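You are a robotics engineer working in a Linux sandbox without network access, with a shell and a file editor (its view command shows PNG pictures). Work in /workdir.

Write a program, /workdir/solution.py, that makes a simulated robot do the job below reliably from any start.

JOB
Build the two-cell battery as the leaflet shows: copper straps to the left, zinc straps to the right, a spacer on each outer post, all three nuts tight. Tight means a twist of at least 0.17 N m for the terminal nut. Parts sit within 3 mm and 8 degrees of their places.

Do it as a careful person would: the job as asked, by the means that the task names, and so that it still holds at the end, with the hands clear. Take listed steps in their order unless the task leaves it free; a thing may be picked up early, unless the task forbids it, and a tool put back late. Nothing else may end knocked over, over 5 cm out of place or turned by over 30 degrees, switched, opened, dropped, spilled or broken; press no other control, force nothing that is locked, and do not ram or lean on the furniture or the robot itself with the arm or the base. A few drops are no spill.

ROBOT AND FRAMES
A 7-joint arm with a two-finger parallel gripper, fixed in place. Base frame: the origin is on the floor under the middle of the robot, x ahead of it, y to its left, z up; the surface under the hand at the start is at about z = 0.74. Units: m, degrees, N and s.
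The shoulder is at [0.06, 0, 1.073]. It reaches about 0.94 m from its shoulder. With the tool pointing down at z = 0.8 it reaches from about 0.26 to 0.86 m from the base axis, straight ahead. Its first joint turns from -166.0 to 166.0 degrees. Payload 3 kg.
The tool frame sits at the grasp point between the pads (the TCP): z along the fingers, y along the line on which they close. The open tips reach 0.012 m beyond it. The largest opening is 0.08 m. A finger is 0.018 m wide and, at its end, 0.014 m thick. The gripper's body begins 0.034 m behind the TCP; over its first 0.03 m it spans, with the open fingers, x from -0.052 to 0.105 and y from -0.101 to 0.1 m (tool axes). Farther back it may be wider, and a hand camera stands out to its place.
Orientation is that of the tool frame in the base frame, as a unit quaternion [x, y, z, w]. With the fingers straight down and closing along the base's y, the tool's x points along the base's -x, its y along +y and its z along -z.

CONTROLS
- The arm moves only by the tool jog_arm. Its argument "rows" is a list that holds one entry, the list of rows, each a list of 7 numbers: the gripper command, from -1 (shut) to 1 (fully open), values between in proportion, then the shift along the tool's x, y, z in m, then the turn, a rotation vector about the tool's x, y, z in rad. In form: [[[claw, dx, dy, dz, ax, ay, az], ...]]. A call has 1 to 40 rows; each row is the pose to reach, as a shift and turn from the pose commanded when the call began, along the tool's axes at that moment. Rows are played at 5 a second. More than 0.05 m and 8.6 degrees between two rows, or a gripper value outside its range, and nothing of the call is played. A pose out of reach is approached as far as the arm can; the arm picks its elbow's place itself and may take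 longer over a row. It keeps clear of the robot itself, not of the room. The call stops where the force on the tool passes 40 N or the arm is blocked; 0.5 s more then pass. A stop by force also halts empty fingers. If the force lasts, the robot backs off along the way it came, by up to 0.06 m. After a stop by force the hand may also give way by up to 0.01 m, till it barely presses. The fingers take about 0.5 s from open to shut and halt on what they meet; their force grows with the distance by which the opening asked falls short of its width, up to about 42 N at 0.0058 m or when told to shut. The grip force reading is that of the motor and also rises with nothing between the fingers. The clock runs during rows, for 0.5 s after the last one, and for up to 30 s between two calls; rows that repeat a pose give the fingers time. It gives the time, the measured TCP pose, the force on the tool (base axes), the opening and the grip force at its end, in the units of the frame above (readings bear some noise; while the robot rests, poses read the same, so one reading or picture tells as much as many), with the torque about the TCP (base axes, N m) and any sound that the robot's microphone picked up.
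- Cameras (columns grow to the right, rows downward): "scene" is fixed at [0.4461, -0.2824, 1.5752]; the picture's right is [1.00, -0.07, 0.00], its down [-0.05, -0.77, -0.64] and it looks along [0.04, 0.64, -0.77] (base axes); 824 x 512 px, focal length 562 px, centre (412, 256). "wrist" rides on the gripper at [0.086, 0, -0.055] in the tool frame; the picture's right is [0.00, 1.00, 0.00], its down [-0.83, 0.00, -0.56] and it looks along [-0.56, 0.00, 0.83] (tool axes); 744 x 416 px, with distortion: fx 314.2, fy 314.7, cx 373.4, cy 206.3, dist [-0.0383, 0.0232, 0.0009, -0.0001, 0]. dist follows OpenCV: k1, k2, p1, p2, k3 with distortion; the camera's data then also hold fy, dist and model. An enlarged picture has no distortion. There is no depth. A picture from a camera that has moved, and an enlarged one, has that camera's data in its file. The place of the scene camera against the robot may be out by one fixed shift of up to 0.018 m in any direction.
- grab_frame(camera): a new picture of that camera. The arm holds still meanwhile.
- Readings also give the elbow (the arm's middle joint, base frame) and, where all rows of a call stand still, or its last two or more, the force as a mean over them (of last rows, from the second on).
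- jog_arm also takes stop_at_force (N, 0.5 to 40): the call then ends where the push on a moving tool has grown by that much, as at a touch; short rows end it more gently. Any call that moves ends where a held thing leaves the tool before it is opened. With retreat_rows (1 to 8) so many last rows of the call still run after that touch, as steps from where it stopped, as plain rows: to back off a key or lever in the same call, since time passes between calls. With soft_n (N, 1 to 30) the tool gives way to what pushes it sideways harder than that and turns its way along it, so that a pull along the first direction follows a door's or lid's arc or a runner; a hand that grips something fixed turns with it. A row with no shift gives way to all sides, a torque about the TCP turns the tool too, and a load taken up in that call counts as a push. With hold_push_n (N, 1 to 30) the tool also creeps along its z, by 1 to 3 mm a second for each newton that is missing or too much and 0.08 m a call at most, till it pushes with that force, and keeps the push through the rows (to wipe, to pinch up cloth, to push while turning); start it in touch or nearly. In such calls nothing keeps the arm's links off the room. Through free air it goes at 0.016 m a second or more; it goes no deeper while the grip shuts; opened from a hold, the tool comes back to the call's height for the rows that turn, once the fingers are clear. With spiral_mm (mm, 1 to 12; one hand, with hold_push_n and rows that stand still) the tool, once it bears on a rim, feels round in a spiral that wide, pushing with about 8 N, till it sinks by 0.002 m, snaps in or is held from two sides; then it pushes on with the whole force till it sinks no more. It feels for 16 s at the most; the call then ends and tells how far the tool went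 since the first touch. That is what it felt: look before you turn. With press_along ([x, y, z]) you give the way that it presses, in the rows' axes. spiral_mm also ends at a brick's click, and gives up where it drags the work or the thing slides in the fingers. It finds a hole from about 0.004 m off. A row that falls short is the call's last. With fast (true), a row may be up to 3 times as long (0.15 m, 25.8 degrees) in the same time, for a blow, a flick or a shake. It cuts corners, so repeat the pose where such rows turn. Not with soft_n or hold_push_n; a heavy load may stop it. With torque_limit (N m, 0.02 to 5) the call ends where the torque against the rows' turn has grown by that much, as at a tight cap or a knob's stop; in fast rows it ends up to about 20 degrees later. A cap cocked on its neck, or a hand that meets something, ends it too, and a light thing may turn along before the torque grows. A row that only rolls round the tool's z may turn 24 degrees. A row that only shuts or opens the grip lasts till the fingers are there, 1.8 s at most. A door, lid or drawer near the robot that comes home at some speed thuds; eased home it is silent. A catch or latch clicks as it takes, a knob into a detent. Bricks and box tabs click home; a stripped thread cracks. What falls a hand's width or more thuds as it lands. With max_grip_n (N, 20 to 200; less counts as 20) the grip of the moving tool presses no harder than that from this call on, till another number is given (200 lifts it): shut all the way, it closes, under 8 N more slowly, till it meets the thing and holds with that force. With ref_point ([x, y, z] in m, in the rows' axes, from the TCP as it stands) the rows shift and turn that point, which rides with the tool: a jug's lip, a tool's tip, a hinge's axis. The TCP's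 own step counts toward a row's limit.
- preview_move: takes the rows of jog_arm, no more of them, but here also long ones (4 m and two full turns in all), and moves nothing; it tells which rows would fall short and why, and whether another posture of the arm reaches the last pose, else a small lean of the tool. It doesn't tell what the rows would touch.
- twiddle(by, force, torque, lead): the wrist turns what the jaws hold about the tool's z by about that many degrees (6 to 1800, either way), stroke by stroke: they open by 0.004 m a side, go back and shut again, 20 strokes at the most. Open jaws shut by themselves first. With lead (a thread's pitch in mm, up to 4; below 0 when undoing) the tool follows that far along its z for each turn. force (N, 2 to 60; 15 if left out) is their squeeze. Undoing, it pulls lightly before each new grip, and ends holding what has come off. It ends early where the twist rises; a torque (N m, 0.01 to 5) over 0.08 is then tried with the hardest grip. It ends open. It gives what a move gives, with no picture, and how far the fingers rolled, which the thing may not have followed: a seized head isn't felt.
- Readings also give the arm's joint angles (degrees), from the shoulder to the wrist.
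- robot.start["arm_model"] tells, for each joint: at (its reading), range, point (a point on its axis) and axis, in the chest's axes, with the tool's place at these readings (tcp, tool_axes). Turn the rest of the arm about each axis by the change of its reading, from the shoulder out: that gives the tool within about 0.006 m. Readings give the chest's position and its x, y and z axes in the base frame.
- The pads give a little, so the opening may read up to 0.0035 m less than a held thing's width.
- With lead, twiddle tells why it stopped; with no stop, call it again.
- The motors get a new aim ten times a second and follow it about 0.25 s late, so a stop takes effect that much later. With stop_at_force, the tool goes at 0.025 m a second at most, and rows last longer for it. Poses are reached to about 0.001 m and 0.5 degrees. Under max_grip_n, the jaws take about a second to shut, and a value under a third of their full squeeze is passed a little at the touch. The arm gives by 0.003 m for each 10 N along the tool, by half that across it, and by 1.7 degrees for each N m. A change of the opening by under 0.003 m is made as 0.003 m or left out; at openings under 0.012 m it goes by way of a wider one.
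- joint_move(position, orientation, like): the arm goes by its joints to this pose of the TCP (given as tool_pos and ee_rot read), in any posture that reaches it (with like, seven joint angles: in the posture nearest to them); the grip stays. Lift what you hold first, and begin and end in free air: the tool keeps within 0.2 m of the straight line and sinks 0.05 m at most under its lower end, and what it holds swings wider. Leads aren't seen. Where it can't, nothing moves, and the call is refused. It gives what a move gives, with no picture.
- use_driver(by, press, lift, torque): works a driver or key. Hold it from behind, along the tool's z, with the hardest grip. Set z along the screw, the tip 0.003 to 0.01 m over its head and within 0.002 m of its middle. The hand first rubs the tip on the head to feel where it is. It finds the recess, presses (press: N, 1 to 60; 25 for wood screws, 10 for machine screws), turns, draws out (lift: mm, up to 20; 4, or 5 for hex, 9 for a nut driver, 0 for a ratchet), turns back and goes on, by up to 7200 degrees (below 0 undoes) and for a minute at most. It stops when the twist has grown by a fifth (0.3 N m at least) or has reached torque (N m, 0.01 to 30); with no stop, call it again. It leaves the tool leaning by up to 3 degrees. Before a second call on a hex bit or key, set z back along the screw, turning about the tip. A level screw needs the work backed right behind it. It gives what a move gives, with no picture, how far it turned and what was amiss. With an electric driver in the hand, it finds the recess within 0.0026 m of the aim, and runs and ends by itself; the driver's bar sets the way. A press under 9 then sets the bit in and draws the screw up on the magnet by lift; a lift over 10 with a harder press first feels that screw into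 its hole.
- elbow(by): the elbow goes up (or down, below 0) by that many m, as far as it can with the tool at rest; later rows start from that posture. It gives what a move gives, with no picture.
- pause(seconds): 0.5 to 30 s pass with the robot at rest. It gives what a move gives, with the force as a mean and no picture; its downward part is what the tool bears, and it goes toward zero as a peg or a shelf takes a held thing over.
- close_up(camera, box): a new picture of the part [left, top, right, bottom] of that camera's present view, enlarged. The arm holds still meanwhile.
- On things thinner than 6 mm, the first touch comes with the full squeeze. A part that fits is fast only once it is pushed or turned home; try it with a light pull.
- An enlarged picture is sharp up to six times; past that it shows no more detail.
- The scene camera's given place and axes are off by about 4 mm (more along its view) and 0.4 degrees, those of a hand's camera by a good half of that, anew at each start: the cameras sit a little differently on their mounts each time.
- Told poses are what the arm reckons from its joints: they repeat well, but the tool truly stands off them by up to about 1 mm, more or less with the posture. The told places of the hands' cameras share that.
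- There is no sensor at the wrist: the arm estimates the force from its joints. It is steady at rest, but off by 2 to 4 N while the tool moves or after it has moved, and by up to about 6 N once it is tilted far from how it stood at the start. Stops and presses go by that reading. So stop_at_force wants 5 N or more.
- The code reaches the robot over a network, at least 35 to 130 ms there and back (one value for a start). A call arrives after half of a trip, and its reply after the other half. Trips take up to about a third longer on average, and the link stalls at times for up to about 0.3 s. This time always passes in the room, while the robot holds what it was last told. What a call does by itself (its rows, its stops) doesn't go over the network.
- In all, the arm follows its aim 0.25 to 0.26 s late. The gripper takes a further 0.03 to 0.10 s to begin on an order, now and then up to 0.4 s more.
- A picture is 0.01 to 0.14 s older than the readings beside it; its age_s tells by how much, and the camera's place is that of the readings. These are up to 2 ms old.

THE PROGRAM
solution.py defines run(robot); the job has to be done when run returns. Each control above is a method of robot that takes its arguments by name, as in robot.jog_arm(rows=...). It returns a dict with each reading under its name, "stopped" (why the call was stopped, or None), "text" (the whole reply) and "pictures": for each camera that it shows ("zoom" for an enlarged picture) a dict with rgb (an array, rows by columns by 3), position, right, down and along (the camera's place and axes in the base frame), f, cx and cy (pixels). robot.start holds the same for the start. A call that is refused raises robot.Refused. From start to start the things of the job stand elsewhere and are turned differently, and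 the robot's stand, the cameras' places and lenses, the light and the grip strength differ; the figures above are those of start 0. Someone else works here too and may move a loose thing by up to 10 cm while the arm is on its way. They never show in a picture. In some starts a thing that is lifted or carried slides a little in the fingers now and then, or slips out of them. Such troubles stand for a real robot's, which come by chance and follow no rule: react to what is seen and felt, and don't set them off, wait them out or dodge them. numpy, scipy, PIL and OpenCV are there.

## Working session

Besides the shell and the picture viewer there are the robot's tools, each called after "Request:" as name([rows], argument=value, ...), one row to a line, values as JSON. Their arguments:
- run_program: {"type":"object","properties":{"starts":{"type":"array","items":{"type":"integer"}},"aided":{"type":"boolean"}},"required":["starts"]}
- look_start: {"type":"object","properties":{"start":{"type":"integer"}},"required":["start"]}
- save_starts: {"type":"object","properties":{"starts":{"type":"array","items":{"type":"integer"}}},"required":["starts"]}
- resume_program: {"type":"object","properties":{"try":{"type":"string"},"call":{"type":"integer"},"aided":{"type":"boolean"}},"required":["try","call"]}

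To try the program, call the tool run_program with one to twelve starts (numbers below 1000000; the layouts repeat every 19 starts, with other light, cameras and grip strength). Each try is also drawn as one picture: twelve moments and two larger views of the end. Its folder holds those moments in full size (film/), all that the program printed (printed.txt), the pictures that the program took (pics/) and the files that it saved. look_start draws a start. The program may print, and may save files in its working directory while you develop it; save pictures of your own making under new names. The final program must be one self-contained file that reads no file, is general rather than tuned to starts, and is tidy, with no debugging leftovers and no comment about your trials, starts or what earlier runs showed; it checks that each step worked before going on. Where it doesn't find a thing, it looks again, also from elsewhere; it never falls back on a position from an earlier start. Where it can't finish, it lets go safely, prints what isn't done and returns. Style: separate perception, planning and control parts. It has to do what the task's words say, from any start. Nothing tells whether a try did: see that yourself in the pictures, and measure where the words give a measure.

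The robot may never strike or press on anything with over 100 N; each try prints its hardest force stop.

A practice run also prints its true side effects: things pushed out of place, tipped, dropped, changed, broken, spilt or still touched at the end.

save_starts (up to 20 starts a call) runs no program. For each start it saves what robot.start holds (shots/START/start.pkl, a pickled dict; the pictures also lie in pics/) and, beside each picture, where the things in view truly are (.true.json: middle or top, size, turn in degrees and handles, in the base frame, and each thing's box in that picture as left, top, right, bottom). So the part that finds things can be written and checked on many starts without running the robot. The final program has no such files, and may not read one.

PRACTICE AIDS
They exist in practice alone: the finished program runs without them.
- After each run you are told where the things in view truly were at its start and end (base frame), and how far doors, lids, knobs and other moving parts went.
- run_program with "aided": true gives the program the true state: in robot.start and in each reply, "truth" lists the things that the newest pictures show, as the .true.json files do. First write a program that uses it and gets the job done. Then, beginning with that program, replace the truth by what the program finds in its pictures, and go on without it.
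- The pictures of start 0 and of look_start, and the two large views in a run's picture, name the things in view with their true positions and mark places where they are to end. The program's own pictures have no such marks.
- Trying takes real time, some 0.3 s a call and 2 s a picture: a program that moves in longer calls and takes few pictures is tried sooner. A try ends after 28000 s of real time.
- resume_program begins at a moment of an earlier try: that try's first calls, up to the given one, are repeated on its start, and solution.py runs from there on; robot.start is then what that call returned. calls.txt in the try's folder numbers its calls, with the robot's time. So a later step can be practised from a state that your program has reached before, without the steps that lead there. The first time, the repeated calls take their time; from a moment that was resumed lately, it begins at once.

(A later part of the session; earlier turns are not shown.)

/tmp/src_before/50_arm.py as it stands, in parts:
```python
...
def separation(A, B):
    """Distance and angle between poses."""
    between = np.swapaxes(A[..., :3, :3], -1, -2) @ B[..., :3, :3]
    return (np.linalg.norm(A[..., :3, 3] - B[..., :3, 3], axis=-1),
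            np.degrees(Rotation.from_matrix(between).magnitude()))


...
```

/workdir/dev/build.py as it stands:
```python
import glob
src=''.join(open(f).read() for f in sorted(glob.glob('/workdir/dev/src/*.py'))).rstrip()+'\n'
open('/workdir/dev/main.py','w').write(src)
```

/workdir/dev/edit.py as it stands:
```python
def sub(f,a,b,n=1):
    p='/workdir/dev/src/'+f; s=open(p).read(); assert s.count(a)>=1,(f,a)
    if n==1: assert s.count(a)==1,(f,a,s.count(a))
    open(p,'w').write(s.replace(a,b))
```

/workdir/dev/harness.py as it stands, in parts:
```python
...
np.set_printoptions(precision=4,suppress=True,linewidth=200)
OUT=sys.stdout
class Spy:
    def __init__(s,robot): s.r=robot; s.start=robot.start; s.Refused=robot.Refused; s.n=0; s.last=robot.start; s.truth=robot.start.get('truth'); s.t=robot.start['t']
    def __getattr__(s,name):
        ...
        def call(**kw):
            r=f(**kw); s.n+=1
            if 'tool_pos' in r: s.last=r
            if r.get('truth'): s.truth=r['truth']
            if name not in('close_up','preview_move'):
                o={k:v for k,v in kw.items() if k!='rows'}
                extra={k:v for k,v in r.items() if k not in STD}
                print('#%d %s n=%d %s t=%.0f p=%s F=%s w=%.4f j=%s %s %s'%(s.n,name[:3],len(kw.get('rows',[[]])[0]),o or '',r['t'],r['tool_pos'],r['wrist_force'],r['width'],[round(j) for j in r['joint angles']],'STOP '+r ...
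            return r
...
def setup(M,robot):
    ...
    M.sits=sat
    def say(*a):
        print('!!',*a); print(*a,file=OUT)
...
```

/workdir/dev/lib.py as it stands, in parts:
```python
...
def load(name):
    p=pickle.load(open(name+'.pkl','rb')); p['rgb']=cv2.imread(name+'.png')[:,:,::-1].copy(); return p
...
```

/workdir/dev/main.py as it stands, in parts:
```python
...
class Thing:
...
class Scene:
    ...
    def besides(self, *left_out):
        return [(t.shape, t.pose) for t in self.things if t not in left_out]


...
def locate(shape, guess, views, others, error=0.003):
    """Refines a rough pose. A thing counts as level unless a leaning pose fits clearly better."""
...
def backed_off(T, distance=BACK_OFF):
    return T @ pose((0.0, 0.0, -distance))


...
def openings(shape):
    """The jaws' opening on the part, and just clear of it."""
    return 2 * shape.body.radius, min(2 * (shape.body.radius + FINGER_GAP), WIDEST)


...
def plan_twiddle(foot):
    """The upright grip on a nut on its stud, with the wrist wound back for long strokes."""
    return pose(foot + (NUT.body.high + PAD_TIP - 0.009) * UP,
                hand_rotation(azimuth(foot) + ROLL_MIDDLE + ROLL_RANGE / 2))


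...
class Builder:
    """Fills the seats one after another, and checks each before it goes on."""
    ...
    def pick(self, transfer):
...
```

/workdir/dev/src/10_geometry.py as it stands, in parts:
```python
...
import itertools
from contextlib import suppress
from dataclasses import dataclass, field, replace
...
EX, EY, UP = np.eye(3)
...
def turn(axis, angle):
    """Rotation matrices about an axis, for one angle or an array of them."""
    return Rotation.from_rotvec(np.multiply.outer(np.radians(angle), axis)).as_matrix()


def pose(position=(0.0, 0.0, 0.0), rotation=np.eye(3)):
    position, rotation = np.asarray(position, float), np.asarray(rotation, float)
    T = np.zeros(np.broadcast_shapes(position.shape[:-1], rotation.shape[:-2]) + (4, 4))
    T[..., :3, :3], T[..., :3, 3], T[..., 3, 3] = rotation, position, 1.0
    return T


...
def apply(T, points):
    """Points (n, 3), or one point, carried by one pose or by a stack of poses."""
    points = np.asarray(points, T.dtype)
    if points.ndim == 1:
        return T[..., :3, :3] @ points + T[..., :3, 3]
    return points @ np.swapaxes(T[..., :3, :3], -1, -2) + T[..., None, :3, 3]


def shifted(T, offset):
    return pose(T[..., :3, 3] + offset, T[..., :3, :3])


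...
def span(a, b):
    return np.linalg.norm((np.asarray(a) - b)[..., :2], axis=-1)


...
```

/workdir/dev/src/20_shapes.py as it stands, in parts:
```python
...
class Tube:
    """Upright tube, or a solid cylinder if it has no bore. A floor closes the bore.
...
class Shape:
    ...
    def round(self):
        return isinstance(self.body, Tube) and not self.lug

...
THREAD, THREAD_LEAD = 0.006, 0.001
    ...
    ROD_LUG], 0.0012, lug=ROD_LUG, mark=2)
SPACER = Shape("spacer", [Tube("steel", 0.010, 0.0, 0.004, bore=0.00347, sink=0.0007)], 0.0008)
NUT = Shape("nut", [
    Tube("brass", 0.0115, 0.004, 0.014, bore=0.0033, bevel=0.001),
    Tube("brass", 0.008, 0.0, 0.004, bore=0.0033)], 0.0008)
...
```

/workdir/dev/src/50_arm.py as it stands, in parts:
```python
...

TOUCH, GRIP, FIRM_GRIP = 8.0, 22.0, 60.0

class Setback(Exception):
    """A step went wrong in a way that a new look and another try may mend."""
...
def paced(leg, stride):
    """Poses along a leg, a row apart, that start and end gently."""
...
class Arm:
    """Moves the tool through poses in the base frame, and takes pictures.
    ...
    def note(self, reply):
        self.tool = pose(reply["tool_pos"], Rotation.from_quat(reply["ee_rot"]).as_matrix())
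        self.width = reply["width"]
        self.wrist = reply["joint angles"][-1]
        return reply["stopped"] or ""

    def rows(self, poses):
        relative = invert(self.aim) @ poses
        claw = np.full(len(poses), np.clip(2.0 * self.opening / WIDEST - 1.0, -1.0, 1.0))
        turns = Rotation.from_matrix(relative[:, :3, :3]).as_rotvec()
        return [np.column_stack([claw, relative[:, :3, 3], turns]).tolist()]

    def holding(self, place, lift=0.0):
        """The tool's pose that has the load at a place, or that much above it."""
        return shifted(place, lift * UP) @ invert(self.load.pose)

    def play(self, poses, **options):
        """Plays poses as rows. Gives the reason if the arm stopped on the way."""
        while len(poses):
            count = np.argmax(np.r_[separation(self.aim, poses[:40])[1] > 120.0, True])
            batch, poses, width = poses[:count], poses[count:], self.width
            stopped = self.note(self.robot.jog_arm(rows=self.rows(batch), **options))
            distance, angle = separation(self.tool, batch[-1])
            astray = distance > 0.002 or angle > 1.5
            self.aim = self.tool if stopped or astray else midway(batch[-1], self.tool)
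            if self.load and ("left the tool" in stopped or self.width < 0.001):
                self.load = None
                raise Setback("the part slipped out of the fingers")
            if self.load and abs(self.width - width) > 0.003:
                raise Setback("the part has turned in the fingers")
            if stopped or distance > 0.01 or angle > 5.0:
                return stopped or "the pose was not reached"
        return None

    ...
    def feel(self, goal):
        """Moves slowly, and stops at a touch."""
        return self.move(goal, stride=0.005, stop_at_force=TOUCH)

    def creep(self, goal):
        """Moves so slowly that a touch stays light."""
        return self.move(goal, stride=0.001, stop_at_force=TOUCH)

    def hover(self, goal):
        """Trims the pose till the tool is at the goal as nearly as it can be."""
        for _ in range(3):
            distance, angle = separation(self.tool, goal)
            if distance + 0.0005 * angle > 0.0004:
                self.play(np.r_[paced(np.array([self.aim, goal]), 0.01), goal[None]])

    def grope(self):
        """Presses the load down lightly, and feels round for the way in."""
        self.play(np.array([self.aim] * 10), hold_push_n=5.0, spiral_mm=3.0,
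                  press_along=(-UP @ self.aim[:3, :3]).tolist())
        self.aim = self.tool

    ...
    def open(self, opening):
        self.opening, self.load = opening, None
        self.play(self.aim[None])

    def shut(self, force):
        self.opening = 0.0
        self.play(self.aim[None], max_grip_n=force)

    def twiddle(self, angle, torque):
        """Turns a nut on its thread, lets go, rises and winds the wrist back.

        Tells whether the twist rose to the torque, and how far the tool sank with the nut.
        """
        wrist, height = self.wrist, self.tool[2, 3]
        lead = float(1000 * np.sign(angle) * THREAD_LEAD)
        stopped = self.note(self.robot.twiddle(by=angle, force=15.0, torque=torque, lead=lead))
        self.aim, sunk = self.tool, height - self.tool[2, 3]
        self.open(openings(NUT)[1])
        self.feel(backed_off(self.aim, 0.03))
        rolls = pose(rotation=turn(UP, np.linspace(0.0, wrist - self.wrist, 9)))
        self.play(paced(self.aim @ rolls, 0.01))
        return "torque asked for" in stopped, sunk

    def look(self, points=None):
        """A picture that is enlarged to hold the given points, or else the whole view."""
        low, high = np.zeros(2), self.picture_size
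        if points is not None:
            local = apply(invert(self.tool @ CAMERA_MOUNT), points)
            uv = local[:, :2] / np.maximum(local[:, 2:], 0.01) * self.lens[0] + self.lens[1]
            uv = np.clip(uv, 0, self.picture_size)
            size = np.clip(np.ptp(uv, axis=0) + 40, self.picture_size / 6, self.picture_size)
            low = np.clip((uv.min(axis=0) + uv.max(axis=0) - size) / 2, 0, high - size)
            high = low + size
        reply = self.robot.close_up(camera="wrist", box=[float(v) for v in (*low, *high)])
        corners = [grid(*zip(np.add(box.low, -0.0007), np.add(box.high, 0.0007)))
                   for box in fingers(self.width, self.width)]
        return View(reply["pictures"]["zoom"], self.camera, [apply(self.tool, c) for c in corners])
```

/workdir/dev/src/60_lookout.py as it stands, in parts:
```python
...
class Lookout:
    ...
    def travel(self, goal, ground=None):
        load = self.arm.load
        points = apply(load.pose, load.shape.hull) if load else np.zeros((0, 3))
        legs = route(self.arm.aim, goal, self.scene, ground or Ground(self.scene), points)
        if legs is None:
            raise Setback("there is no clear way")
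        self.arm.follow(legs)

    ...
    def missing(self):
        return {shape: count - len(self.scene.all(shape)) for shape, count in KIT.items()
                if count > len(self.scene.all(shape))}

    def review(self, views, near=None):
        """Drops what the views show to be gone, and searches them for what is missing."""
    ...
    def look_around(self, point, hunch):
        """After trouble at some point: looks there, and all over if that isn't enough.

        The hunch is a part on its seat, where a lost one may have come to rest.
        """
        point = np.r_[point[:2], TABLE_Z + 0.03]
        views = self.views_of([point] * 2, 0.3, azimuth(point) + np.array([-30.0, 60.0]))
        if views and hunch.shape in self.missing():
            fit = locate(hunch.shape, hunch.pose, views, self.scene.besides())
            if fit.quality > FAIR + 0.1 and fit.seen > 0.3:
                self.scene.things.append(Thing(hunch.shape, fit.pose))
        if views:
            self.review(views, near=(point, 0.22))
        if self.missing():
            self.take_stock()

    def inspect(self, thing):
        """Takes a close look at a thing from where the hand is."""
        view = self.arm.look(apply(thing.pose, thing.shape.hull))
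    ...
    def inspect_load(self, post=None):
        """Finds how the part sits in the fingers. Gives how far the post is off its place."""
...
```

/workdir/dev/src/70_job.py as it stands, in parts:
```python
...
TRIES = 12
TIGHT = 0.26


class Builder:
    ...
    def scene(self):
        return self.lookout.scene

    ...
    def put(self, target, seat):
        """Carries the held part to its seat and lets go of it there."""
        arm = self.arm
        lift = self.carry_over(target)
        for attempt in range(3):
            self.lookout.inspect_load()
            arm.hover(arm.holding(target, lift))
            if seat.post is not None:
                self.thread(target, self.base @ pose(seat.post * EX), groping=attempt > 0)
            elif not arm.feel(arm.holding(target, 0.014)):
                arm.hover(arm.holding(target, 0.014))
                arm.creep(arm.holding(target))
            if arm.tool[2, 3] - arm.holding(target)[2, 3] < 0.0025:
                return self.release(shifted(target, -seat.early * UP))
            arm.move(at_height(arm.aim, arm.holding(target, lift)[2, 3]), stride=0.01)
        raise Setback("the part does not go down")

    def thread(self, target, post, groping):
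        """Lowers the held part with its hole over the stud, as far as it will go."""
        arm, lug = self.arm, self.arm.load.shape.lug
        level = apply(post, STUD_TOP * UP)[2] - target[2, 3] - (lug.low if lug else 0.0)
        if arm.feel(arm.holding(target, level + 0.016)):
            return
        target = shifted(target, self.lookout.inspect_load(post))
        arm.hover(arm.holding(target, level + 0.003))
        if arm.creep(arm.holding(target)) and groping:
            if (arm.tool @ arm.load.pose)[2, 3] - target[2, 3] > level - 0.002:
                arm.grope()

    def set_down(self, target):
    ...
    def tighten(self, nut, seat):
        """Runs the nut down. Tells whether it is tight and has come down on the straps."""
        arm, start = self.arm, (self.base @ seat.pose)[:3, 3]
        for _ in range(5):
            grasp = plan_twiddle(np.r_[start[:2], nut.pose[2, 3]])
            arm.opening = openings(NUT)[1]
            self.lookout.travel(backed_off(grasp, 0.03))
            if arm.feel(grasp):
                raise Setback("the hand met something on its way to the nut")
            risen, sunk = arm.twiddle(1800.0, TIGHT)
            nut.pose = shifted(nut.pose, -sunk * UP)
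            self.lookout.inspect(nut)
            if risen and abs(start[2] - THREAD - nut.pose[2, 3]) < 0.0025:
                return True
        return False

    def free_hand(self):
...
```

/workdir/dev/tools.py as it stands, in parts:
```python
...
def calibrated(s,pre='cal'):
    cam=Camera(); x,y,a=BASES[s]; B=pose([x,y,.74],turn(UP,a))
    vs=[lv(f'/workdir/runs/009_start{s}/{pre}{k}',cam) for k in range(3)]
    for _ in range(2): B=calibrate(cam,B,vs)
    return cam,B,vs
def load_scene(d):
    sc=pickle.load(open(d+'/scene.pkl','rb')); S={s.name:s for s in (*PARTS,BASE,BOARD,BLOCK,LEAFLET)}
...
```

```bash
cd /workdir/dev; cat edit.py; python - <<'E'
from edit import sub
sub('20_shapes.py','Tube("steel", 0.010, 0.0, 0.004, bore=0.00347, sink=0.0007)','Tube("steel", 0.01005, 0.0, 0.004, bore=0.00347, sink=0.0007)')
sub('20_shapes.py','Tube("brass", 0.0115, 0.004, 0.014','Tube("brass", 0.01156, 0.004, 0.014')
sub('50_arm.py','TOUCH, GRIP, FIRM_GRIP = 8.0, 22.0, 60.0','TOUCH, GRIP, FIRM_GRIP, HARDEST_GRIP = 8.0, 22.0, 60.0, 200.0')
sub('50_arm.py','''        self.wrist = reply["joint angles"][-1]
''','''        self.wrist = reply["joint angles"][-1]
        self.twist = reply["moment"][2]
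''')
sub('50_arm.py','''    def twiddle(self, angle, torque):
        """Turns a nut on its thread, lets go, rises and winds the wrist back.

        Tells whether the twist rose to the torque, and how far the tool sank with the nut.
        """
        wrist, height = self.wrist, self.tool[2, 3]
        lead = float(1000 * np.sign(angle) * THREAD_LEAD)
        stopped = self.note(self.robot.twiddle(by=angle, force=15.0, torque=torque, lead=lead))
        self.aim, sunk = self.tool, height - self.tool[2, 3]
        self.open(openings(NUT)[1])
        self.feel(backed_off(self.aim, 0.03))
        rolls = pose(rotation=turn(UP, np.linspace(0.0, wrist - self.wrist, 9)))
        self.play(paced(self.aim @ rolls, 0.01))
        return "torque asked for" in stopped, sunk
''','''    def twiddle(self, angle, torque):
        """Runs a nut along its thread. Tells whether the twist rose to the torque."""
        lead = float(1000 * np.sign(angle) * THREAD_LEAD)
        stopped = self.note(self.robot.twiddle(by=angle, force=15.0, torque=torque, lead=lead))
        self.aim = self.tool
        self.open(openings(NUT)[1])
        return "twist" in stopped

    def wrench(self, torque):
        """Turns a nut in small steps till it bears the torque. Gives the twist that it bore.

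        The twist counts from the reading with the fingers open, at the same pose.
        """
        self.shut(HARDEST_GRIP)
        free = self.twist
        for _ in range(30):
            self.play(self.aim @ pose(rotation=turn(UP, [1.0, 2.0, 3.0, 3.0])))
            if self.twist - free > torque:
                break
        strained = self.twist
        self.open(openings(NUT)[1])
        return strained - self.twist

    def wind_to(self, wrist):
        """Rolls the tool till the last joint has that angle."""
        rolls = pose(rotation=turn(UP, np.linspace(0.0, wrist - self.wrist, 9)))
        self.play(paced(self.aim @ rolls, 0.01))
''')
sub('70_job.py','''TIGHT = 0.26
''','''SNUG, TIGHT, TIGHTEST = 0.15, 0.22, 0.30
''')
sub('70_job.py','''        arm, start = self.arm, (self.base @ seat.pose)[:3, 3]
        for _ in range(5):
            grasp = plan_twiddle(np.r_[start[:2], nut.pose[2, 3]])
            arm.opening = openings(NUT)[1]
            self.lookout.travel(backed_off(grasp, 0.03))
            if arm.feel(grasp):
                raise Setback("the hand met something on its way to the nut")
            risen, sunk = arm.twiddle(1800.0, TIGHT)
            nut.pose = shifted(nut.pose, -sunk * UP)
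            self.lookout.inspect(nut)
            if risen and abs(start[2] - THREAD - nut.pose[2, 3]) < 0.0025:
                return True
        return False
''','''        arm, home = self.arm, apply(self.base @ seat.pose, -THREAD * UP)
        for _ in range(5):
            with self.hand_at(nut, home):
                risen = arm.twiddle(1800.0, SNUG)
            if nut.pose[2, 3] - home[2] < (0.002 if risen else 0.001):
                with self.hand_at(nut, home):
                    twist = arm.wrench(TIGHTEST)
                if twist > TIGHT:
                    return True
        return False

    @contextmanager
    def hand_at(self, nut, home):
        """Has the open fingers round a nut on its stud; then draws back and looks at the nut."""
        arm, grasp = self.arm, plan_twiddle(np.r_[home[:2], nut.pose[2, 3]])
        arm.opening = openings(NUT)[1]
        self.lookout.travel(backed_off(grasp, 0.03))
        if arm.feel(grasp):
            raise Setback("the hand met something on its way to the nut")
        wrist = arm.wrist
        yield
        nut.pose = shifted(nut.pose, (arm.tool - grasp)[2, 3] * UP)
        arm.feel(backed_off(arm.aim, 0.03))
        arm.wind_to(wrist)
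        self.lookout.inspect(nut)
''')
sub('10_geometry.py','from contextlib import suppress','from contextlib import contextmanager, suppress')
sub('70_job.py','''        for attempt in range(3):
            self.lookout.inspect_load()
            arm.hover(arm.holding(target, lift))
            if seat.post is not None:
                self.thread(target, self.base @ pose(seat.post * EX), groping=attempt > 0)
            elif not arm.feel(arm.holding(target, 0.014)):
                arm.hover(arm.holding(target, 0.014))
                arm.creep(arm.holding(target))
            if arm.tool[2, 3] - arm.holding(target)[2, 3] < 0.0025:
                return''','''        for _ in range(3):
            self.lookout.inspect_load()
            arm.hover(arm.holding(target, lift))
            if seat.post is not None:
                self.thread(target, self.base @ pose(seat.post * EX))
            elif not arm.feel(arm.holding(target, 0.014)):
                arm.hover(arm.holding(target, 0.014))
                arm.creep(arm.holding(target))
            if arm.has_lowered(target):
                return''')
sub('70_job.py','''    def thread(self, target, post, groping):''','''    def thread(self, target, post):''')
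sub('70_job.py','''        if arm.creep(arm.holding(target)) and groping:
            if (arm.tool @ arm.load.pose)[2, 3] - target[2, 3] > level - 0.002:
                arm.grope()
''','''        if arm.creep(arm.holding(target)) and not arm.has_lowered(target):
            arm.grope()
''')
sub('50_arm.py','''    def play(self, poses, **options):''','''    def has_lowered(self, place):
        return self.tool[2, 3] - self.holding(place)[2, 3] < 0.0025

    def play(self, poses, **options):''')
sub('60_lookout.py','''        if views and hunch.shape in self.missing():
            fit = locate(hunch.shape, hunch.pose, views, self.scene.besides())
            if fit.quality > FAIR + 0.1 and fit.seen > 0.3:
                self.scene.things.append(Thing(hunch.shape, fit.pose))
        if views:
            self.review(views, near=(point, 0.22))
''','''        if views:
            self.review(views, near=(point, 0.22))
        if views and hunch.shape in self.missing() and span(point, hunch.pose[:3, 3]) < 0.04:
            fit = locate(hunch.shape, hunch.pose, views, self.scene.besides())
            if fit.quality > FAIR + 0.1 and fit.seen > 0.3:
                self.scene.things.append(Thing(hunch.shape, fit.pose))
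''')
E
cd ..; dev/lg.sh 013_start38 "== left spacer" 50 200
```

```text
def sub(f,a,b,n=1):
    p='/workdir/dev/src/'+f; s=open(p).read(); assert s.count(a)>=1,(f,a)
    if n==1: assert s.count(a)==1,(f,a,s.count(a))
    open(p,'w').write(s.replace(a,b))
== left spacer direct cost 1.9 depth 0.0055 off 0.0000 tilt 0/0 roll 31/49 r 0.50 at [0.547 0.117 0.757]  [real 667 cpu 74 s 347 MB]
#146 jog n=22  t=351 p=[0.5463 0.1171 0.8227] F=[0.5 0.1 1.9] w=0.0800  
#147 look v033 f=1652
  locate spacer q0.83 s0.99 moved [-1.0 0.1 -0.3] rot [-0. -0. -0.] lean 0.0 TRUTH d=[0.6 -1.7 0.9] tilt 0
  NOT SEATED left spacer [222.3 -149.0 -88.9] lean 0.3 yaw 0.0
#148 jog n=3  t=352 p=[0.5456 0.1176 0.8219] F=[0.7 -0.3 2.6] w=0.0435  
#149 jog n=14 feel t=356 p=[0.5454 0.1172 0.7668] F=[-1.0 1.2 3.1] w=0.0310  
#150 jog n=1 {'max_grip_n': 60.0} t=357 p=[0.5453 0.1172 0.7668] F=[-1.1 1.3 3.1] w=0.0188  
#151 jog n=22  t=362 p=[0.4947 0.3812 0.8907] F=[1.1 -1.2 1.1] w=0.0188  
#152 look v034 f=1447
  locate_held spacer q0.79 s0.77 moved [0.3 -0.7 0.6] rot [-3.2 -2.5  2. ] lean 4.5 TRUTH d=[1.1 -1.5 0.8] tilt 5
#153 jog n=5  t=364 p=[0.4952 0.3806 0.8896] F=[-0.1 -0.2 0.8] w=0.0188  
#154 jog n=2  t=364 p=[0.4952 0.3805 0.8896] F=[0.0 -0.3 0.7] w=0.0188  
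#155 jog n=2  t=366 p=[0.494 0.381 0.8893] F=[-0.3 -0.1 1.0] w=0.0188  
#156 jog n=4 feel t=367 p=[0.4938 0.38 0.8872] F=[0.5 0.2 2.9] w=0.0188  
#157 look v035 f=960
  locate_held spacer q0.83 s0.77 moved [0.0 0.0 -0.0] rot [-0.3 -0.2  0.2] lean 1.0 TRUTH d=[0.7 -1.6 0.3] tilt 1
  fit_shape post q0.73 s0.36 moved [0.0 -0.1 -0.1] rot [-0. -0. -0.] lean 0.3 
#158 jog n=6  t=369 p=[0.4949 0.3801 0.8738] F=[0.3 1.2 2.5] w=0.0188  
#159 jog n=2  t=370 p=[0.4939 0.3804 0.8739] F=[0.6 0.6 1.3] w=0.0188  
#160 jog n=2  t=371 p=[0.4945 0.3812 0.8737] F=[0.6 0.1 1.2] w=0.0188  
#161 jog n=18 feel t=372 p=[0.4947 0.381 0.8708] F=[0.7 -0.9 3.1] w=0.0188 STOP row 6 touch
#162 jog n=5  t=374 p=[0.4945 0.381 0.8896] F=[-0.7 0.1 0.4] w=0.0188  
#163 look v036 f=1438
  locate_held spacer q0.82 s0.77 moved [-0.1 -0.1 -0.1] rot [-0.1  0.1 -0.1] lean 0.3 TRUTH d=[0.2 -1.7 0.6] tilt 0
#164 jog n=2  t=375 p=[0.4945 0.3807 0.8906] F=[-0.4 -0.7 0.2] w=0.0188  
#165 jog n=2  t=376 p=[0.4945 0.3807 0.8905] F=[-0.4 -0.6 0.1] w=0.0188  
#166 jog n=2  t=377 p=[0.4952 0.3806 0.8891] F=[-1.1 0.2 1.2] w=0.0188  
#167 jog n=4 feel t=379 p=[0.4948 0.381 0.8866] F=[-0.7 -0.1 2.4] w=0.0188  
#168 look v037 f=952
  locate_held spacer q0.83 s0.77 moved [0.1 -0.3 0.2] rot [-0.1 -0.   0.1] lean 0.6 TRUTH d=[0.5 -1.9 0.8] tilt 1
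  fit_shape post q0.74 s0.36 moved [-0.1 -0.1 -0.1] rot [-0. -0.  0.] lean 0.3 
#169 jog n=6  t=381 p=[0.4948 0.3808 0.8738] F=[0.0 -0.1 2.3] w=0.0188  
#170 jog n=2  t=382 p=[0.4937 0.381 0.8739] F=[1.8 -0.2 3.1] w=0.0188  
#171 jog n=2  t=382 p=[0.4952 0.3806 0.8727] F=[0.5 -0.6 2.9] w=0.0188  
#172 jog n=17 feel t=385 p=[0.4948 0.3806 0.8707] F=[-0.1 -0.5 2.7] w=0.0188 STOP row 9 touch
#173 jog n=10 {'hold_push_n': 5.0 'spiral_mm': 3.0 'press_along': [0.019603583980396407 -0.0809849039190151 0.9965225260034773]} t=389 p=[0.4944 0.3799 0.8592] F=[0.7 -0.5 4.1] w=0.0188 STOP row 10: i
#174 jog n=1  t=390 p=[0.4944 0.3799 0.8591] F=[0.6 -0.5 3.3] w=0.0299  
#175 jog n=10 feel t=393 p=[0.4963 0.3793 0.8889] F=[-0.7 -0.2 0.4] w=0.0299  
#176 jog n=4  t=394 p=[0.4983 0.3791 0.9137] F=[-0.1 0.1 0.0] w=0.0798  
#177 look v038 f=1654
  locate spacer q0.89 s0.76 moved [0.3 0.0 0.7] rot [ 0.2  0.2 -0. ] lean 0.0 TRUTH d=[0.6 -1.0 0.5] tilt 0
  SITS left spacer [0.2 0.2 0.7] lean 0.2 yaw 0.0
== right spacer direct cost 1.9 depth 0.0055 off 0.0000 tilt 0/0 roll 26/52 r 0.48 at [0.512 0.154 0.757]  [real 776 cpu 77 s 347 MB]
#178 jog n=16  t=399 p=[0.5125 0.1535 0.8222] F=[-0.5 0.6 1.6] w=0.0798  
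#179 look v039 f=1647
  locate spacer q0.84 s0.99 moved [-1.0 0.2 -0.1] rot [-0. -0. -0.] lean 0.0 TRUTH d=[0.3 -1.3 0.9] tilt 0
  NOT SEATED right spacer [-27.7 -147.7 -84.8] lean 0.2 yaw 0.0
#180 jog n=3  t=401 p=[0.5109 0.1537 0.8223] F=[0.2 -0.3 2.0] w=0.0299  
#181 jog n=14 feel t=404 p=[0.5112 0.1543 0.7679] F=[-0.1 1.1 1.9] w=0.0299  
#182 jog n=1 {'max_grip_n': 60.0} t=405 p=[0.5112 0.1543 0.7679] F=[-0.1 1.1 2.0] w=0.0188  
```

```bash
cd /workdir/dev; python - <<'E'
s=open('harness.py').read()
s=s.replace('''            r=f(**kw); s.n+=1
''','''            if name=='jog_arm' and s.armed and len(kw)==1 and len(kw['rows'][0])>8:
                s.armed=False; rows=kw['rows'][0]; w=s.last['width']
                far=np.linalg.norm(np.array(rows)[:,1:4],axis=1)
                k=int(np.argmax(far>min(s.rng.choice([.04,.07,.10,.125,.125,.16,.25]),far.max()-1e-6)))
                k=min(k,len(rows)-4); claw=min(1,2*(w+.012)/.08-1)
                print('INJECT at',far[k].round(3))
                r=f(rows=[rows[:k]+[[claw]+x[1:] for x in rows[k:k+3]]+[[-1]+rows[k+2][1:]]*3]); s.n+=1; s.last=r
                r=dict(r); r['stopped']='the held thing left the tool'; return r
            r=f(**kw); s.n+=1
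''')
s=s.replace("s.t=robot.start['t']","s.t=robot.start['t']; s.armed=False; s.rng=np.random.default_rng(int(abs(sum(robot.start['joint angles']))*10)+int(robot.start['pictures']['wrist']['f']*100))")
s=s.replace("print('#%d %s n=%d %s t=%.0f p=%s F=%s w=%.4f j=%s %s %s'%(s.n,name[:3],len(kw.get('rows',[[]])[0]),o or '',r['t'],r['tool_pos'],r['wrist_force'],r['width'],","o.pop('press_along',0)\n                print('#%d %s n=%d %s t=%.0f p=%s F=%s M=%.2f g=%.0f w=%.4f j=%s %s %s'%(s.n,name[:3],len(kw.get('rows',[[]])[0]),o or '',r['t'],r['tool_pos'],r['wrist_force'],r['moment'][2],r['grip_force'],r['width'],")
s=s.replace('''    def say(*a):''','''    pick=M.Builder.pick; done=set()
    def picked(self,transfer):
        pick(self,transfer); seat=self.todo[0].name
        if seat not in done and spy.rng.random()<DROP.get(transfer.part.shape.name,0): spy.armed=True
        done.add(seat)
    M.Builder.pick=picked
    wrench=M.Arm.wrench
    def wrenched(self,t):
        r=wrench(self,t); print('  WRENCH %.2f'%r); return r
    M.Arm.wrench=wrenched
    if MOCK:
        tighten=M.Builder.tighten
        M.Builder.tighten=lambda self,nut,seat: tighten(self,nut,seat) if seat.name in MOCK else True
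    def say(*a):''')
s=s.replace("OUT=sys.stdout\n","OUT=sys.stdout\nDROP={}; MOCK=None\n")
open('harness.py','w').write(s)
E
cat > /workdir/solution.py <<'E'
import sys; sys.path.insert(0,'/workdir/dev')
import harness, main
harness.DROP={'jar':.3,'copper sleeve':.4,'porous pot':.5,'zinc rod':.5,'spacer':.4,'nut':.3}
harness.MOCK=['left nut']
def run(robot): harness.run(main,robot)
E
python - <<'E'
import sys; sys.path.insert(0,'/workdir/dev')
from edit import sub
sub('50_arm.py','''        for _ in range(3):
            distance, angle = separation(self.tool, goal)
            if distance + 0.0005 * angle > 0.0004:''','''        for _ in range(2):
            distance, angle = separation(self.tool, goal)
            if distance + 0.0005 * angle > 0.0006:''')
E
python build.py; python -c "
import sys; sys.path.insert(0,'/workdir/dev'); import main, harness"
```

```text
(no output)
```

Request:
run_program(starts=[2,3,4,6,8,10], aided=true)

```text
start 2: the program ran to its end; ended at 1144 s after 502 calls; force stops 0; side effects: none; picture: runs/014_start2/film.png
truly, at the start (base frame, m): battery jar middle [0.191, 0.472, 0.769], turned 12.0 degrees; copper sleeve middle [0.402, 0.591, 0.785], turned -10.0 degrees; porous pot middle [0.525, 0.171, 0.781], turned 120.0 degrees; zinc rod middle [0.699, 0.228, 0.797], turned -47.0 degrees; spacer washer middle [0.474, 0.137, 0.758], turned -45.0 degrees; battery jar middle [0.276, 0.223, 0.769], turned -133.0 degrees; copper sleeve middle [0.264, 0.375, 0.785], turned 36.0 degrees; porous pot middle [0.579, 0.078, 0.781], turned -73.0 degrees; zinc rod middle [0.737, 0.264, 0.797], turned -47.0 degrees; spacer washer middle [0.509, 0.101, 0.758], turned -45.0 degrees; terminal nut middle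 [0.351, 0.327, 0.747], turned -33.0 degrees; terminal nut middle [0.299, 0.287, 0.747], turned -140.0 degrees; terminal nut middle [0.371, 0.135, 0.747], turned -72.0 degrees; parts board middle [0.438, 0.172, 0.748], turned -45.0 degrees
truly, at the end (base frame, m): battery jar middle [0.564, 0.239, 0.781], turned -7.0 degrees; copper sleeve middle [0.243, 0.401, 0.785], turned 90.0 degrees; porous pot middle [0.525, 0.171, 0.781], turned 120.0 degrees; spacer washer middle [0.474, 0.137, 0.758], turned -45.0 degrees; battery jar middle [0.493, 0.309, 0.781], turned 124.0 degrees; porous pot middle [0.579, 0.078, 0.781], turned -73.0 degrees; spacer washer middle [0.509, 0.101, 0.758], turned -45.0 degrees; terminal nut middle [0.351, 0.327, 0.747], turned -33.0 degrees; terminal nut middle [0.299, 0.287, 0.747], turned -140.0 degrees; terminal nut middle [0.371, 0.135, 0.747], turned -72.0 degrees; 20 g calibration weight middle [0.127, 0.693, 0.916], turned -45.0 degrees; weight tray middle [0.113, 0.707, 0.907], turned -45.0 degrees; 50 g calibration weight middle [0.105, 0.716, 0.92], turned -45.0 degrees; safety spectacles middle [-0.04, 0.609, 0.924], turned -55.0 degrees; parts board middle [0.438, 0.172, 0.748], turned -45.0 degrees
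right jar: the part slipped out of the fingers
left copper sleeve: the copper sleeve is not where it should be
right copper sleeve: the part slipped out of the fingers
right copper sleeve: the part does not go down
right copper sleeve: the part does not go down
right copper sleeve: the part does not go down
right copper sleeve: the part does not go down
right copper sleeve: the part does not go down
right copper sleeve: the part does not go down
right copper sleeve: the part does not go down
right copper sleeve: the part does not go down
right copper sleeve: the part does not go down
right copper sleeve: the part does not go down
right copper sleeve: the part does not go down
Stopped: the right copper sleeve did not work out
Not done: right copper sleeve, left porous pot, right porous pot, left spacer, right spacer, left zinc rod, right zinc rod, left nut, middle nut, right nut
real 2083 cpu 140 s 722 MB sim 1143.8

start 3: the program ran to its end; ended at 1424 s after 646 calls; force stops 0; side effects: none; picture: runs/014_start3/film.png
truly, at the start (base frame, m): battery jar middle [0.228, 0.441, 0.769], turned 70.0 degrees; copper sleeve middle [0.596, 0.441, 0.785], turned 63.0 degrees; porous pot middle [0.562, 0.049, 0.781], turned 75.0 degrees; zinc rod middle [0.576, 0.16, 0.797], turned -64.0 degrees; spacer washer middle [0.433, 0.25, 0.758], turned -45.0 degrees; battery jar middle [0.166, 0.515, 0.769], turned 24.0 degrees; copper sleeve middle [0.371, 0.656, 0.785], turned -17.0 degrees; porous pot middle [0.727, 0.302, 0.781], turned 131.0 degrees; zinc rod middle [0.622, 0.182, 0.797], turned -64.0 degrees; spacer washer middle [0.469, 0.214, 0.758], turned -45.0 degrees; terminal nut middle [0.329, 0.553, 0.747], turned -36.0 degrees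; terminal nut middle [0.277, 0.303, 0.747], turned -47.0 degrees; terminal nut middle [0.402, 0.356, 0.747], turned 13.0 degrees; parts board middle [0.398, 0.285, 0.748], turned -45.0 degrees; rod block middle [0.598, 0.172, 0.76], turned -64.0 degrees
truly, at the end (base frame, m): battery jar middle [0.53, 0.345, 0.781], turned 54.0 degrees; copper sleeve middle [0.446, 0.428, 0.801], turned -46.0 degrees; porous pot middle [0.457, 0.416, 0.797], turned 150.0 degrees; zinc rod middle [0.548, 0.326, 0.813], turned -45.0 degrees; spacer washer middle [0.423, 0.451, 0.848], turned -46.0 degrees; battery jar middle [0.459, 0.416, 0.781], turned 9.0 degrees; copper sleeve middle [0.517, 0.358, 0.801], turned -45.0 degrees; porous pot middle [0.529, 0.345, 0.797], turned -168.0 degrees; zinc rod middle [0.478, 0.397, 0.813], turned -45.0 degrees; spacer washer middle [0.564, 0.31, 0.844], turned 3.0 degrees; terminal nut middle [0.423, 0.451, 0.857], turned -37.0 degrees; terminal nut middle [0.494, 0.38, 0.863], turned -16.0 degrees; terminal nut middle [0.564, 0.31, 0.863], turned 99.0 degrees; rod block middle [0.598, 0.172, 0.76], turned -64.0 degrees; parts board middle [0.398, 0.285, 0.748], turned -45.0 degrees; leaflet middle [0.673, 0.628, 0.873], turned -49.0 degrees
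truly, parts that move: lab balance side door slides from 0 (shut) to 108 (open) mm: 0 at the start, 0 to 0 on the way, 0 at the end; lab balance tare button slides from 0 (shut) to 2 (open) mm: -0 at the start, -0 to -0 on the way, -0 at the end
left copper sleeve: the copper sleeve is not where it should be
left copper sleeve: the part slipped out of the fingers
right copper sleeve: the part slipped out of the fingers
right porous pot: the part slipped out of the fingers
right spacer: the part slipped out of the fingers
The battery is built and its three nuts are tight.
real 2513 cpu 133 s 383 MB sim 1423.6

start 4: the program ran to its end; ended at 1687 s after 737 calls; force stops 0; side effects: none; picture: runs/014_start4/film.png
truly, at the start (base frame, m): battery jar middle [0.544, 0.6, 0.769], turned -121.0 degrees; copper sleeve middle [0.308, 0.706, 0.785], turned 94.0 degrees; porous pot middle [0.779, 0.419, 0.781], turned -122.0 degrees; zinc rod middle [0.694, 0.298, 0.797], turned -53.0 degrees; spacer washer middle [0.54, 0.29, 0.758], turned -44.0 degrees; battery jar middle [0.26, 0.55, 0.769], turned -156.0 degrees; copper sleeve middle [0.439, 0.689, 0.785], turned 51.0 degrees; porous pot middle [0.578, 0.112, 0.781], turned 173.0 degrees; zinc rod middle [0.736, 0.329, 0.797], turned -53.0 degrees; spacer washer middle [0.575, 0.255, 0.758], turned -44.0 degrees; terminal nut middle [0.36, 0.514, 0.747], turned -112.0 degrees; terminal nut middle [0.407, 0.476, 0.747], turned -3.0 degrees; terminal nut middle [0.482, 0.261, 0.747], turned -69.0 degrees; safety spectacles middle [-0.005, 0.786, 0.924], turned -55.0 degrees; weight tray middle [0.148, 0.884, 0.907], turned -45.0 degrees
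truly, at the end (base frame, m): battery jar middle [0.6, 0.415, 0.781], turned -106.0 degrees; copper sleeve middle [0.517, 0.499, 0.801], turned -46.0 degrees; porous pot middle [0.601, 0.415, 0.797], turned 28.0 degrees; zinc rod middle [0.618, 0.398, 0.813], turned -45.0 degrees; battery jar middle [0.529, 0.487, 0.781], turned 69.0 degrees; copper sleeve middle [0.587, 0.428, 0.801], turned -45.0 degrees; porous pot middle [0.529, 0.486, 0.797], turned -127.0 degrees; zinc rod middle [0.548, 0.468, 0.813], turned -46.0 degrees; spacer washer middle [0.493, 0.522, 0.848], turned -33.0 degrees; terminal nut middle [0.564, 0.451, 0.863], turned -113.0 degrees; terminal nut middle [0.493, 0.522, 0.857], turned 8.0 degrees; terminal nut middle [0.298, 0.488, 0.747], turned -166.0 degrees; parts board middle [0.505, 0.325, 0.748], turned -44.0 degrees; safety spectacles middle [-0.005, 0.786, 0.924], turned -55.0 degrees
truly, parts that move: lab balance tare button slides from 0 (shut) to 2 (open) mm: -0 at the start, -0 to -0 on the way, -0 at the end; lab balance side door slides from 0 (shut) to 108 (open) mm: 0 at the start, 0 to 0 on the way, 0 at the end
left jar: the part slipped out of the fingers
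left copper sleeve: the part slipped out of the fingers
left porous pot: the part slipped out of the fingers
right porous pot: the part slipped out of the fingers
left spacer: the part slipped out of the fingers
right zinc rod: the part slipped out of the fingers
middle nut: the part slipped out of the fingers
right nut: the part is not where it was gripped
right nut: the part is not where it was gripped
right nut: the part is not where it was gripped
right nut: the part is not where it was gripped
right nut: the part is not where it was gripped
right nut: the part is not where it was gripped
right nut: the part is not where it was gripped
right nut: the part is not where it was gripped
right nut: the part is not where it was gripped
right nut: the nut is not where it should be
right nut: the part is not where it was gripped
Stopped: the right nut did not work out
Not done: right nut
real 3002 cpu 158 s 347 MB sim 1686.7

start 6: the program ran to its end; ended at 767 s after 276 calls; force stops 0; side effects: none; picture: runs/014_start6/film.png
truly, at the start (base frame, m): battery jar middle [0.198, 0.365, 0.769], turned -110.0 degrees; copper sleeve middle [0.231, 0.586, 0.785], turned 165.0 degrees; porous pot middle [0.66, 0.279, 0.781], turned 150.0 degrees; zinc rod middle [0.7, 0.158, 0.797], turned -54.0 degrees; spacer washer middle [0.496, 0.167, 0.758], turned -52.0 degrees; battery jar middle [0.157, 0.473, 0.769], turned 156.0 degrees; copper sleeve middle [0.356, 0.425, 0.785], turned 75.0 degrees; porous pot middle [0.633, 0.023, 0.781], turned -48.0 degrees; zinc rod middle [0.742, 0.188, 0.797], turned -54.0 degrees; spacer washer middle [0.527, 0.127, 0.758], turned -52.0 degrees; terminal nut middle [0.272, 0.321, 0.747], turned 125.0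 degrees; terminal nut middle [0.377, 0.132, 0.747], turned 106.0 degrees; terminal nut middle [0.435, 0.234, 0.755], turned -42.0 degrees; parts board middle [0.465, 0.206, 0.748], turned -52.0 degrees
truly, at the end (base frame, m): battery jar middle [0.529, 0.275, 0.781], turned -126.0 degrees; copper sleeve middle [0.517, 0.287, 0.801], turned -45.0 degrees; porous pot middle [0.458, 0.345, 0.797], turned 134.0 degrees; zinc rod middle [0.7, 0.158, 0.797], turned -54.0 degrees; spacer washer middle [0.546, 0.22, 0.754], turned -30.0 degrees; battery jar middle [0.459, 0.345, 0.781], turned 142.0 degrees; copper sleeve middle [0.446, 0.358, 0.801], turned -45.0 degrees; porous pot middle [0.529, 0.275, 0.797], turned 81.0 degrees; zinc rod middle [0.742, 0.188, 0.797], turned -54.0 degrees; spacer washer middle [0.423, 0.381, 0.848], turned -52.0 degrees; terminal nut middle [0.272, 0.321, 0.747], turned 125.0 degrees; terminal nut middle [0.377, 0.132, 0.747], turned 106.0 degrees; terminal nut middle [0.435, 0.234, 0.755], turned -42.0 degrees; parts board middle [0.465, 0.206, 0.748], turned -52.0 degrees; rod block middle [0.72, 0.174, 0.76], turned -54.0 degrees
truly, parts that move: lab balance tare button slides from 0 (shut) to 2 (open) mm: -0 at the start, -0 to -0 on the way, -0 at the end
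left porous pot: the part slipped out of the fingers
right porous pot: the part slipped out of the fingers
right spacer: the part slipped out of the fingers
right spacer: there is none that the hand can get at
right spacer: there is none that the hand can get at
right spacer: there is none that the hand can get at
right spacer: there is none that the hand can get at
right spacer: there is none that the hand can get at
right spacer: there is none that the hand can get at
right spacer: there is none that the hand can get at
right spacer: there is none that the hand can get at
right spacer: there is none that the hand can get at
right spacer: there is none that the hand can get at
right spacer: there is none that the hand can get at
Stopped: the right spacer did not work out
Not done: right spacer, left zinc rod, right zinc rod, left nut, middle nut, right nut
real 1410 cpu 220 s 355 MB sim 767.4

start 8: the program ran to its end; ended at 3507 s after 1693 calls; force stops 0; side effects: none; picture: runs/014_start8/film.png
truly, at the start (base frame, m): battery jar middle [0.519, 0.064, 0.769], turned -161.0 degrees; copper sleeve middle [0.311, 0.467, 0.785], turned -21.0 degrees; porous pot middle [0.619, 0.371, 0.781], turned -59.0 degrees; zinc rod middle [0.714, 0.218, 0.797], turned -82.0 degrees; spacer washer middle [0.529, 0.214, 0.758], turned -51.0 degrees; battery jar middle [0.177, 0.488, 0.769], turned 104.0 degrees; copper sleeve middle [0.324, 0.626, 0.785], turned -57.0 degrees; porous pot middle [0.658, 0.034, 0.781], turned 167.0 degrees; zinc rod middle [0.766, 0.225, 0.797], turned -82.0 degrees; spacer washer middle [0.56, 0.175, 0.758], turned -51.0 degrees; terminal nut middle [0.349, 0.272, 0.747], turned -166.0 degrees; terminal nut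 middle [0.407, 0.227, 0.747], turned 134.0 degrees; terminal nut middle [0.421, 0.167, 0.747], turned -68.0 degrees; parts board middle [0.497, 0.253, 0.748], turned -51.0 degrees
truly, at the end (base frame, m): battery jar middle [0.565, 0.31, 0.781], turned 152.0 degrees; copper sleeve middle [0.481, 0.392, 0.801], turned -46.0 degrees; porous pot middle [0.565, 0.31, 0.797], turned 17.0 degrees; zinc rod middle [0.513, 0.362, 0.813], turned -45.0 degrees; spacer washer middle [0.6, 0.275, 0.844], turned 0.0 degrees; battery jar middle [0.494, 0.38, 0.781], turned 89.0 degrees; copper sleeve middle [0.552, 0.322, 0.801], turned -45.0 degrees; porous pot middle [0.494, 0.38, 0.797], turned -118.0 degrees; zinc rod middle [0.583, 0.292, 0.813], turned -45.0 degrees; terminal nut middle [0.456, 0.305, 0.755], turned 43.0 degrees; terminal nut middle [0.458, 0.416, 0.857], turned 157.0 degrees; terminal nut middle [0.436, 0.341, 0.76], turned -44.0 degrees; rod block middle [0.74, 0.223, 0.76], turned -82.0 degrees; leaflet middle [0.756, 0.529, 0.873], turned -49.0 degrees; parts board middle [0.497, 0.253, 0.748], turned -51.0 degrees
truly, parts that move: lab balance tare button slides from 0 (shut) to 2 (open) mm: -0 at the start, -0 to -0 on the way, -0 at the end
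right jar: the jar is not where it should be
right copper sleeve: the part slipped out of the fingers
left porous pot: the part slipped out of the fingers
left spacer: the part slipped out of the fingers
right spacer: the part slipped out of the fingers
left nut: the part slipped out of the fingers
middle nut: the part slipped out of the fingers
middle nut: the nut is not where it should be
middle nut: the nut is not where it should be
middle nut: the nut is not where it should be
middle nut: there is none that the hand can get at
middle nut: the nut is not where it should be
middle nut: there is none that the hand can get at
middle nut: there is none that the hand can get at
middle nut: there is none that the hand can get at
middle nut: there is none that the hand can get at
middle nut: there is none that the hand can get at
middle nut: there is none that the hand can get at
Stopped: the middle nut did not work out
Not done: middle nut, right nut
real 6237 cpu 417 s 356 MB sim 3507.1

start 10: the program ran to its end; ended at 349 s after 117 calls; force stops 0; side effects: none; picture: runs/014_start10/film.png
truly, at the start (base frame, m): battery jar middle [0.406, 0.521, 0.769], turned 126.0 degrees; copper sleeve middle [0.197, 0.369, 0.785], turned 79.0 degrees; porous pot middle [0.531, 0.405, 0.781], turned 37.0 degrees; zinc rod middle [0.718, 0.153, 0.797], turned -42.0 degrees; spacer washer middle [0.477, 0.199, 0.758], turned -48.0 degrees; battery jar middle [0.115, 0.462, 0.769], turned 111.0 degrees; copper sleeve middle [0.291, 0.598, 0.785], turned 30.0 degrees; porous pot middle [0.456, 0.1, 0.781], turned 112.0 degrees; zinc rod middle [0.753, 0.191, 0.797], turned -42.0 degrees; spacer washer middle [0.51, 0.162, 0.758], turned -48.0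 degrees; terminal nut middle [0.37, 0.199, 0.747], turned 124.0 degrees; terminal nut middle [0.379, 0.311, 0.755], turned -179.0 degrees; terminal nut middle [0.294, 0.328, 0.747], turned 163.0 degrees; 20 g calibration weight middle [0.092, 0.728, 0.916], turned -45.0 degrees; safety spectacles middle [-0.076, 0.644, 0.924], turned -55.0 degrees; weight tray middle [0.077, 0.742, 0.907], turned -45.0 degrees
truly, at the end (base frame, m): battery jar middle [0.458, 0.346, 0.781], turned 21.0 degrees; copper sleeve middle [0.197, 0.369, 0.785], turned 79.0 degrees; porous pot middle [0.531, 0.405, 0.781], turned 37.0 degrees; zinc rod middle [0.718, 0.153, 0.797], turned -42.0 degrees; spacer washer middle [0.477, 0.199, 0.758], turned -48.0 degrees; battery jar middle [0.149, 0.541, 0.77], turned 155.0 degrees; copper sleeve middle [0.291, 0.598, 0.785], turned 30.0 degrees; porous pot middle [0.456, 0.1, 0.781], turned 112.0 degrees; zinc rod middle [0.753, 0.191, 0.797], turned -42.0 degrees; spacer washer middle [0.51, 0.162, 0.758], turned -48.0 degrees; terminal nut middle [0.37, 0.199, 0.747], turned 124.0 degrees; terminal nut middle [0.379, 0.311, 0.755], turned -179.0 degrees; terminal nut middle [0.294, 0.328, 0.747], turned 163.0 degrees; parts board middle [0.444, 0.237, 0.748], turned -48.0 degrees
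right jar: the part slipped out of the fingers
right jar: there is none that the hand can get at
right jar: there is none that the hand can get at
right jar: there is none that the hand can get at
right jar: there is none that the hand can get at
right jar: there is none that the hand can get at
right jar: there is none that the hand can get at
right jar: there is none that the hand can get at
right jar: there is none that the hand can get at
right jar: there is none that the hand can get at
right jar: there is none that the hand can get at
right jar: there is none that the hand can get at
Stopped: the right jar did not work out
Not done: right jar, left copper sleeve, right copper sleeve, left porous pot, right porous pot, left spacer, right spacer, left zinc rod, right zinc rod, left nut, middle nut, right nut
real 674 cpu 127 s 630 MB sim 348.6
```

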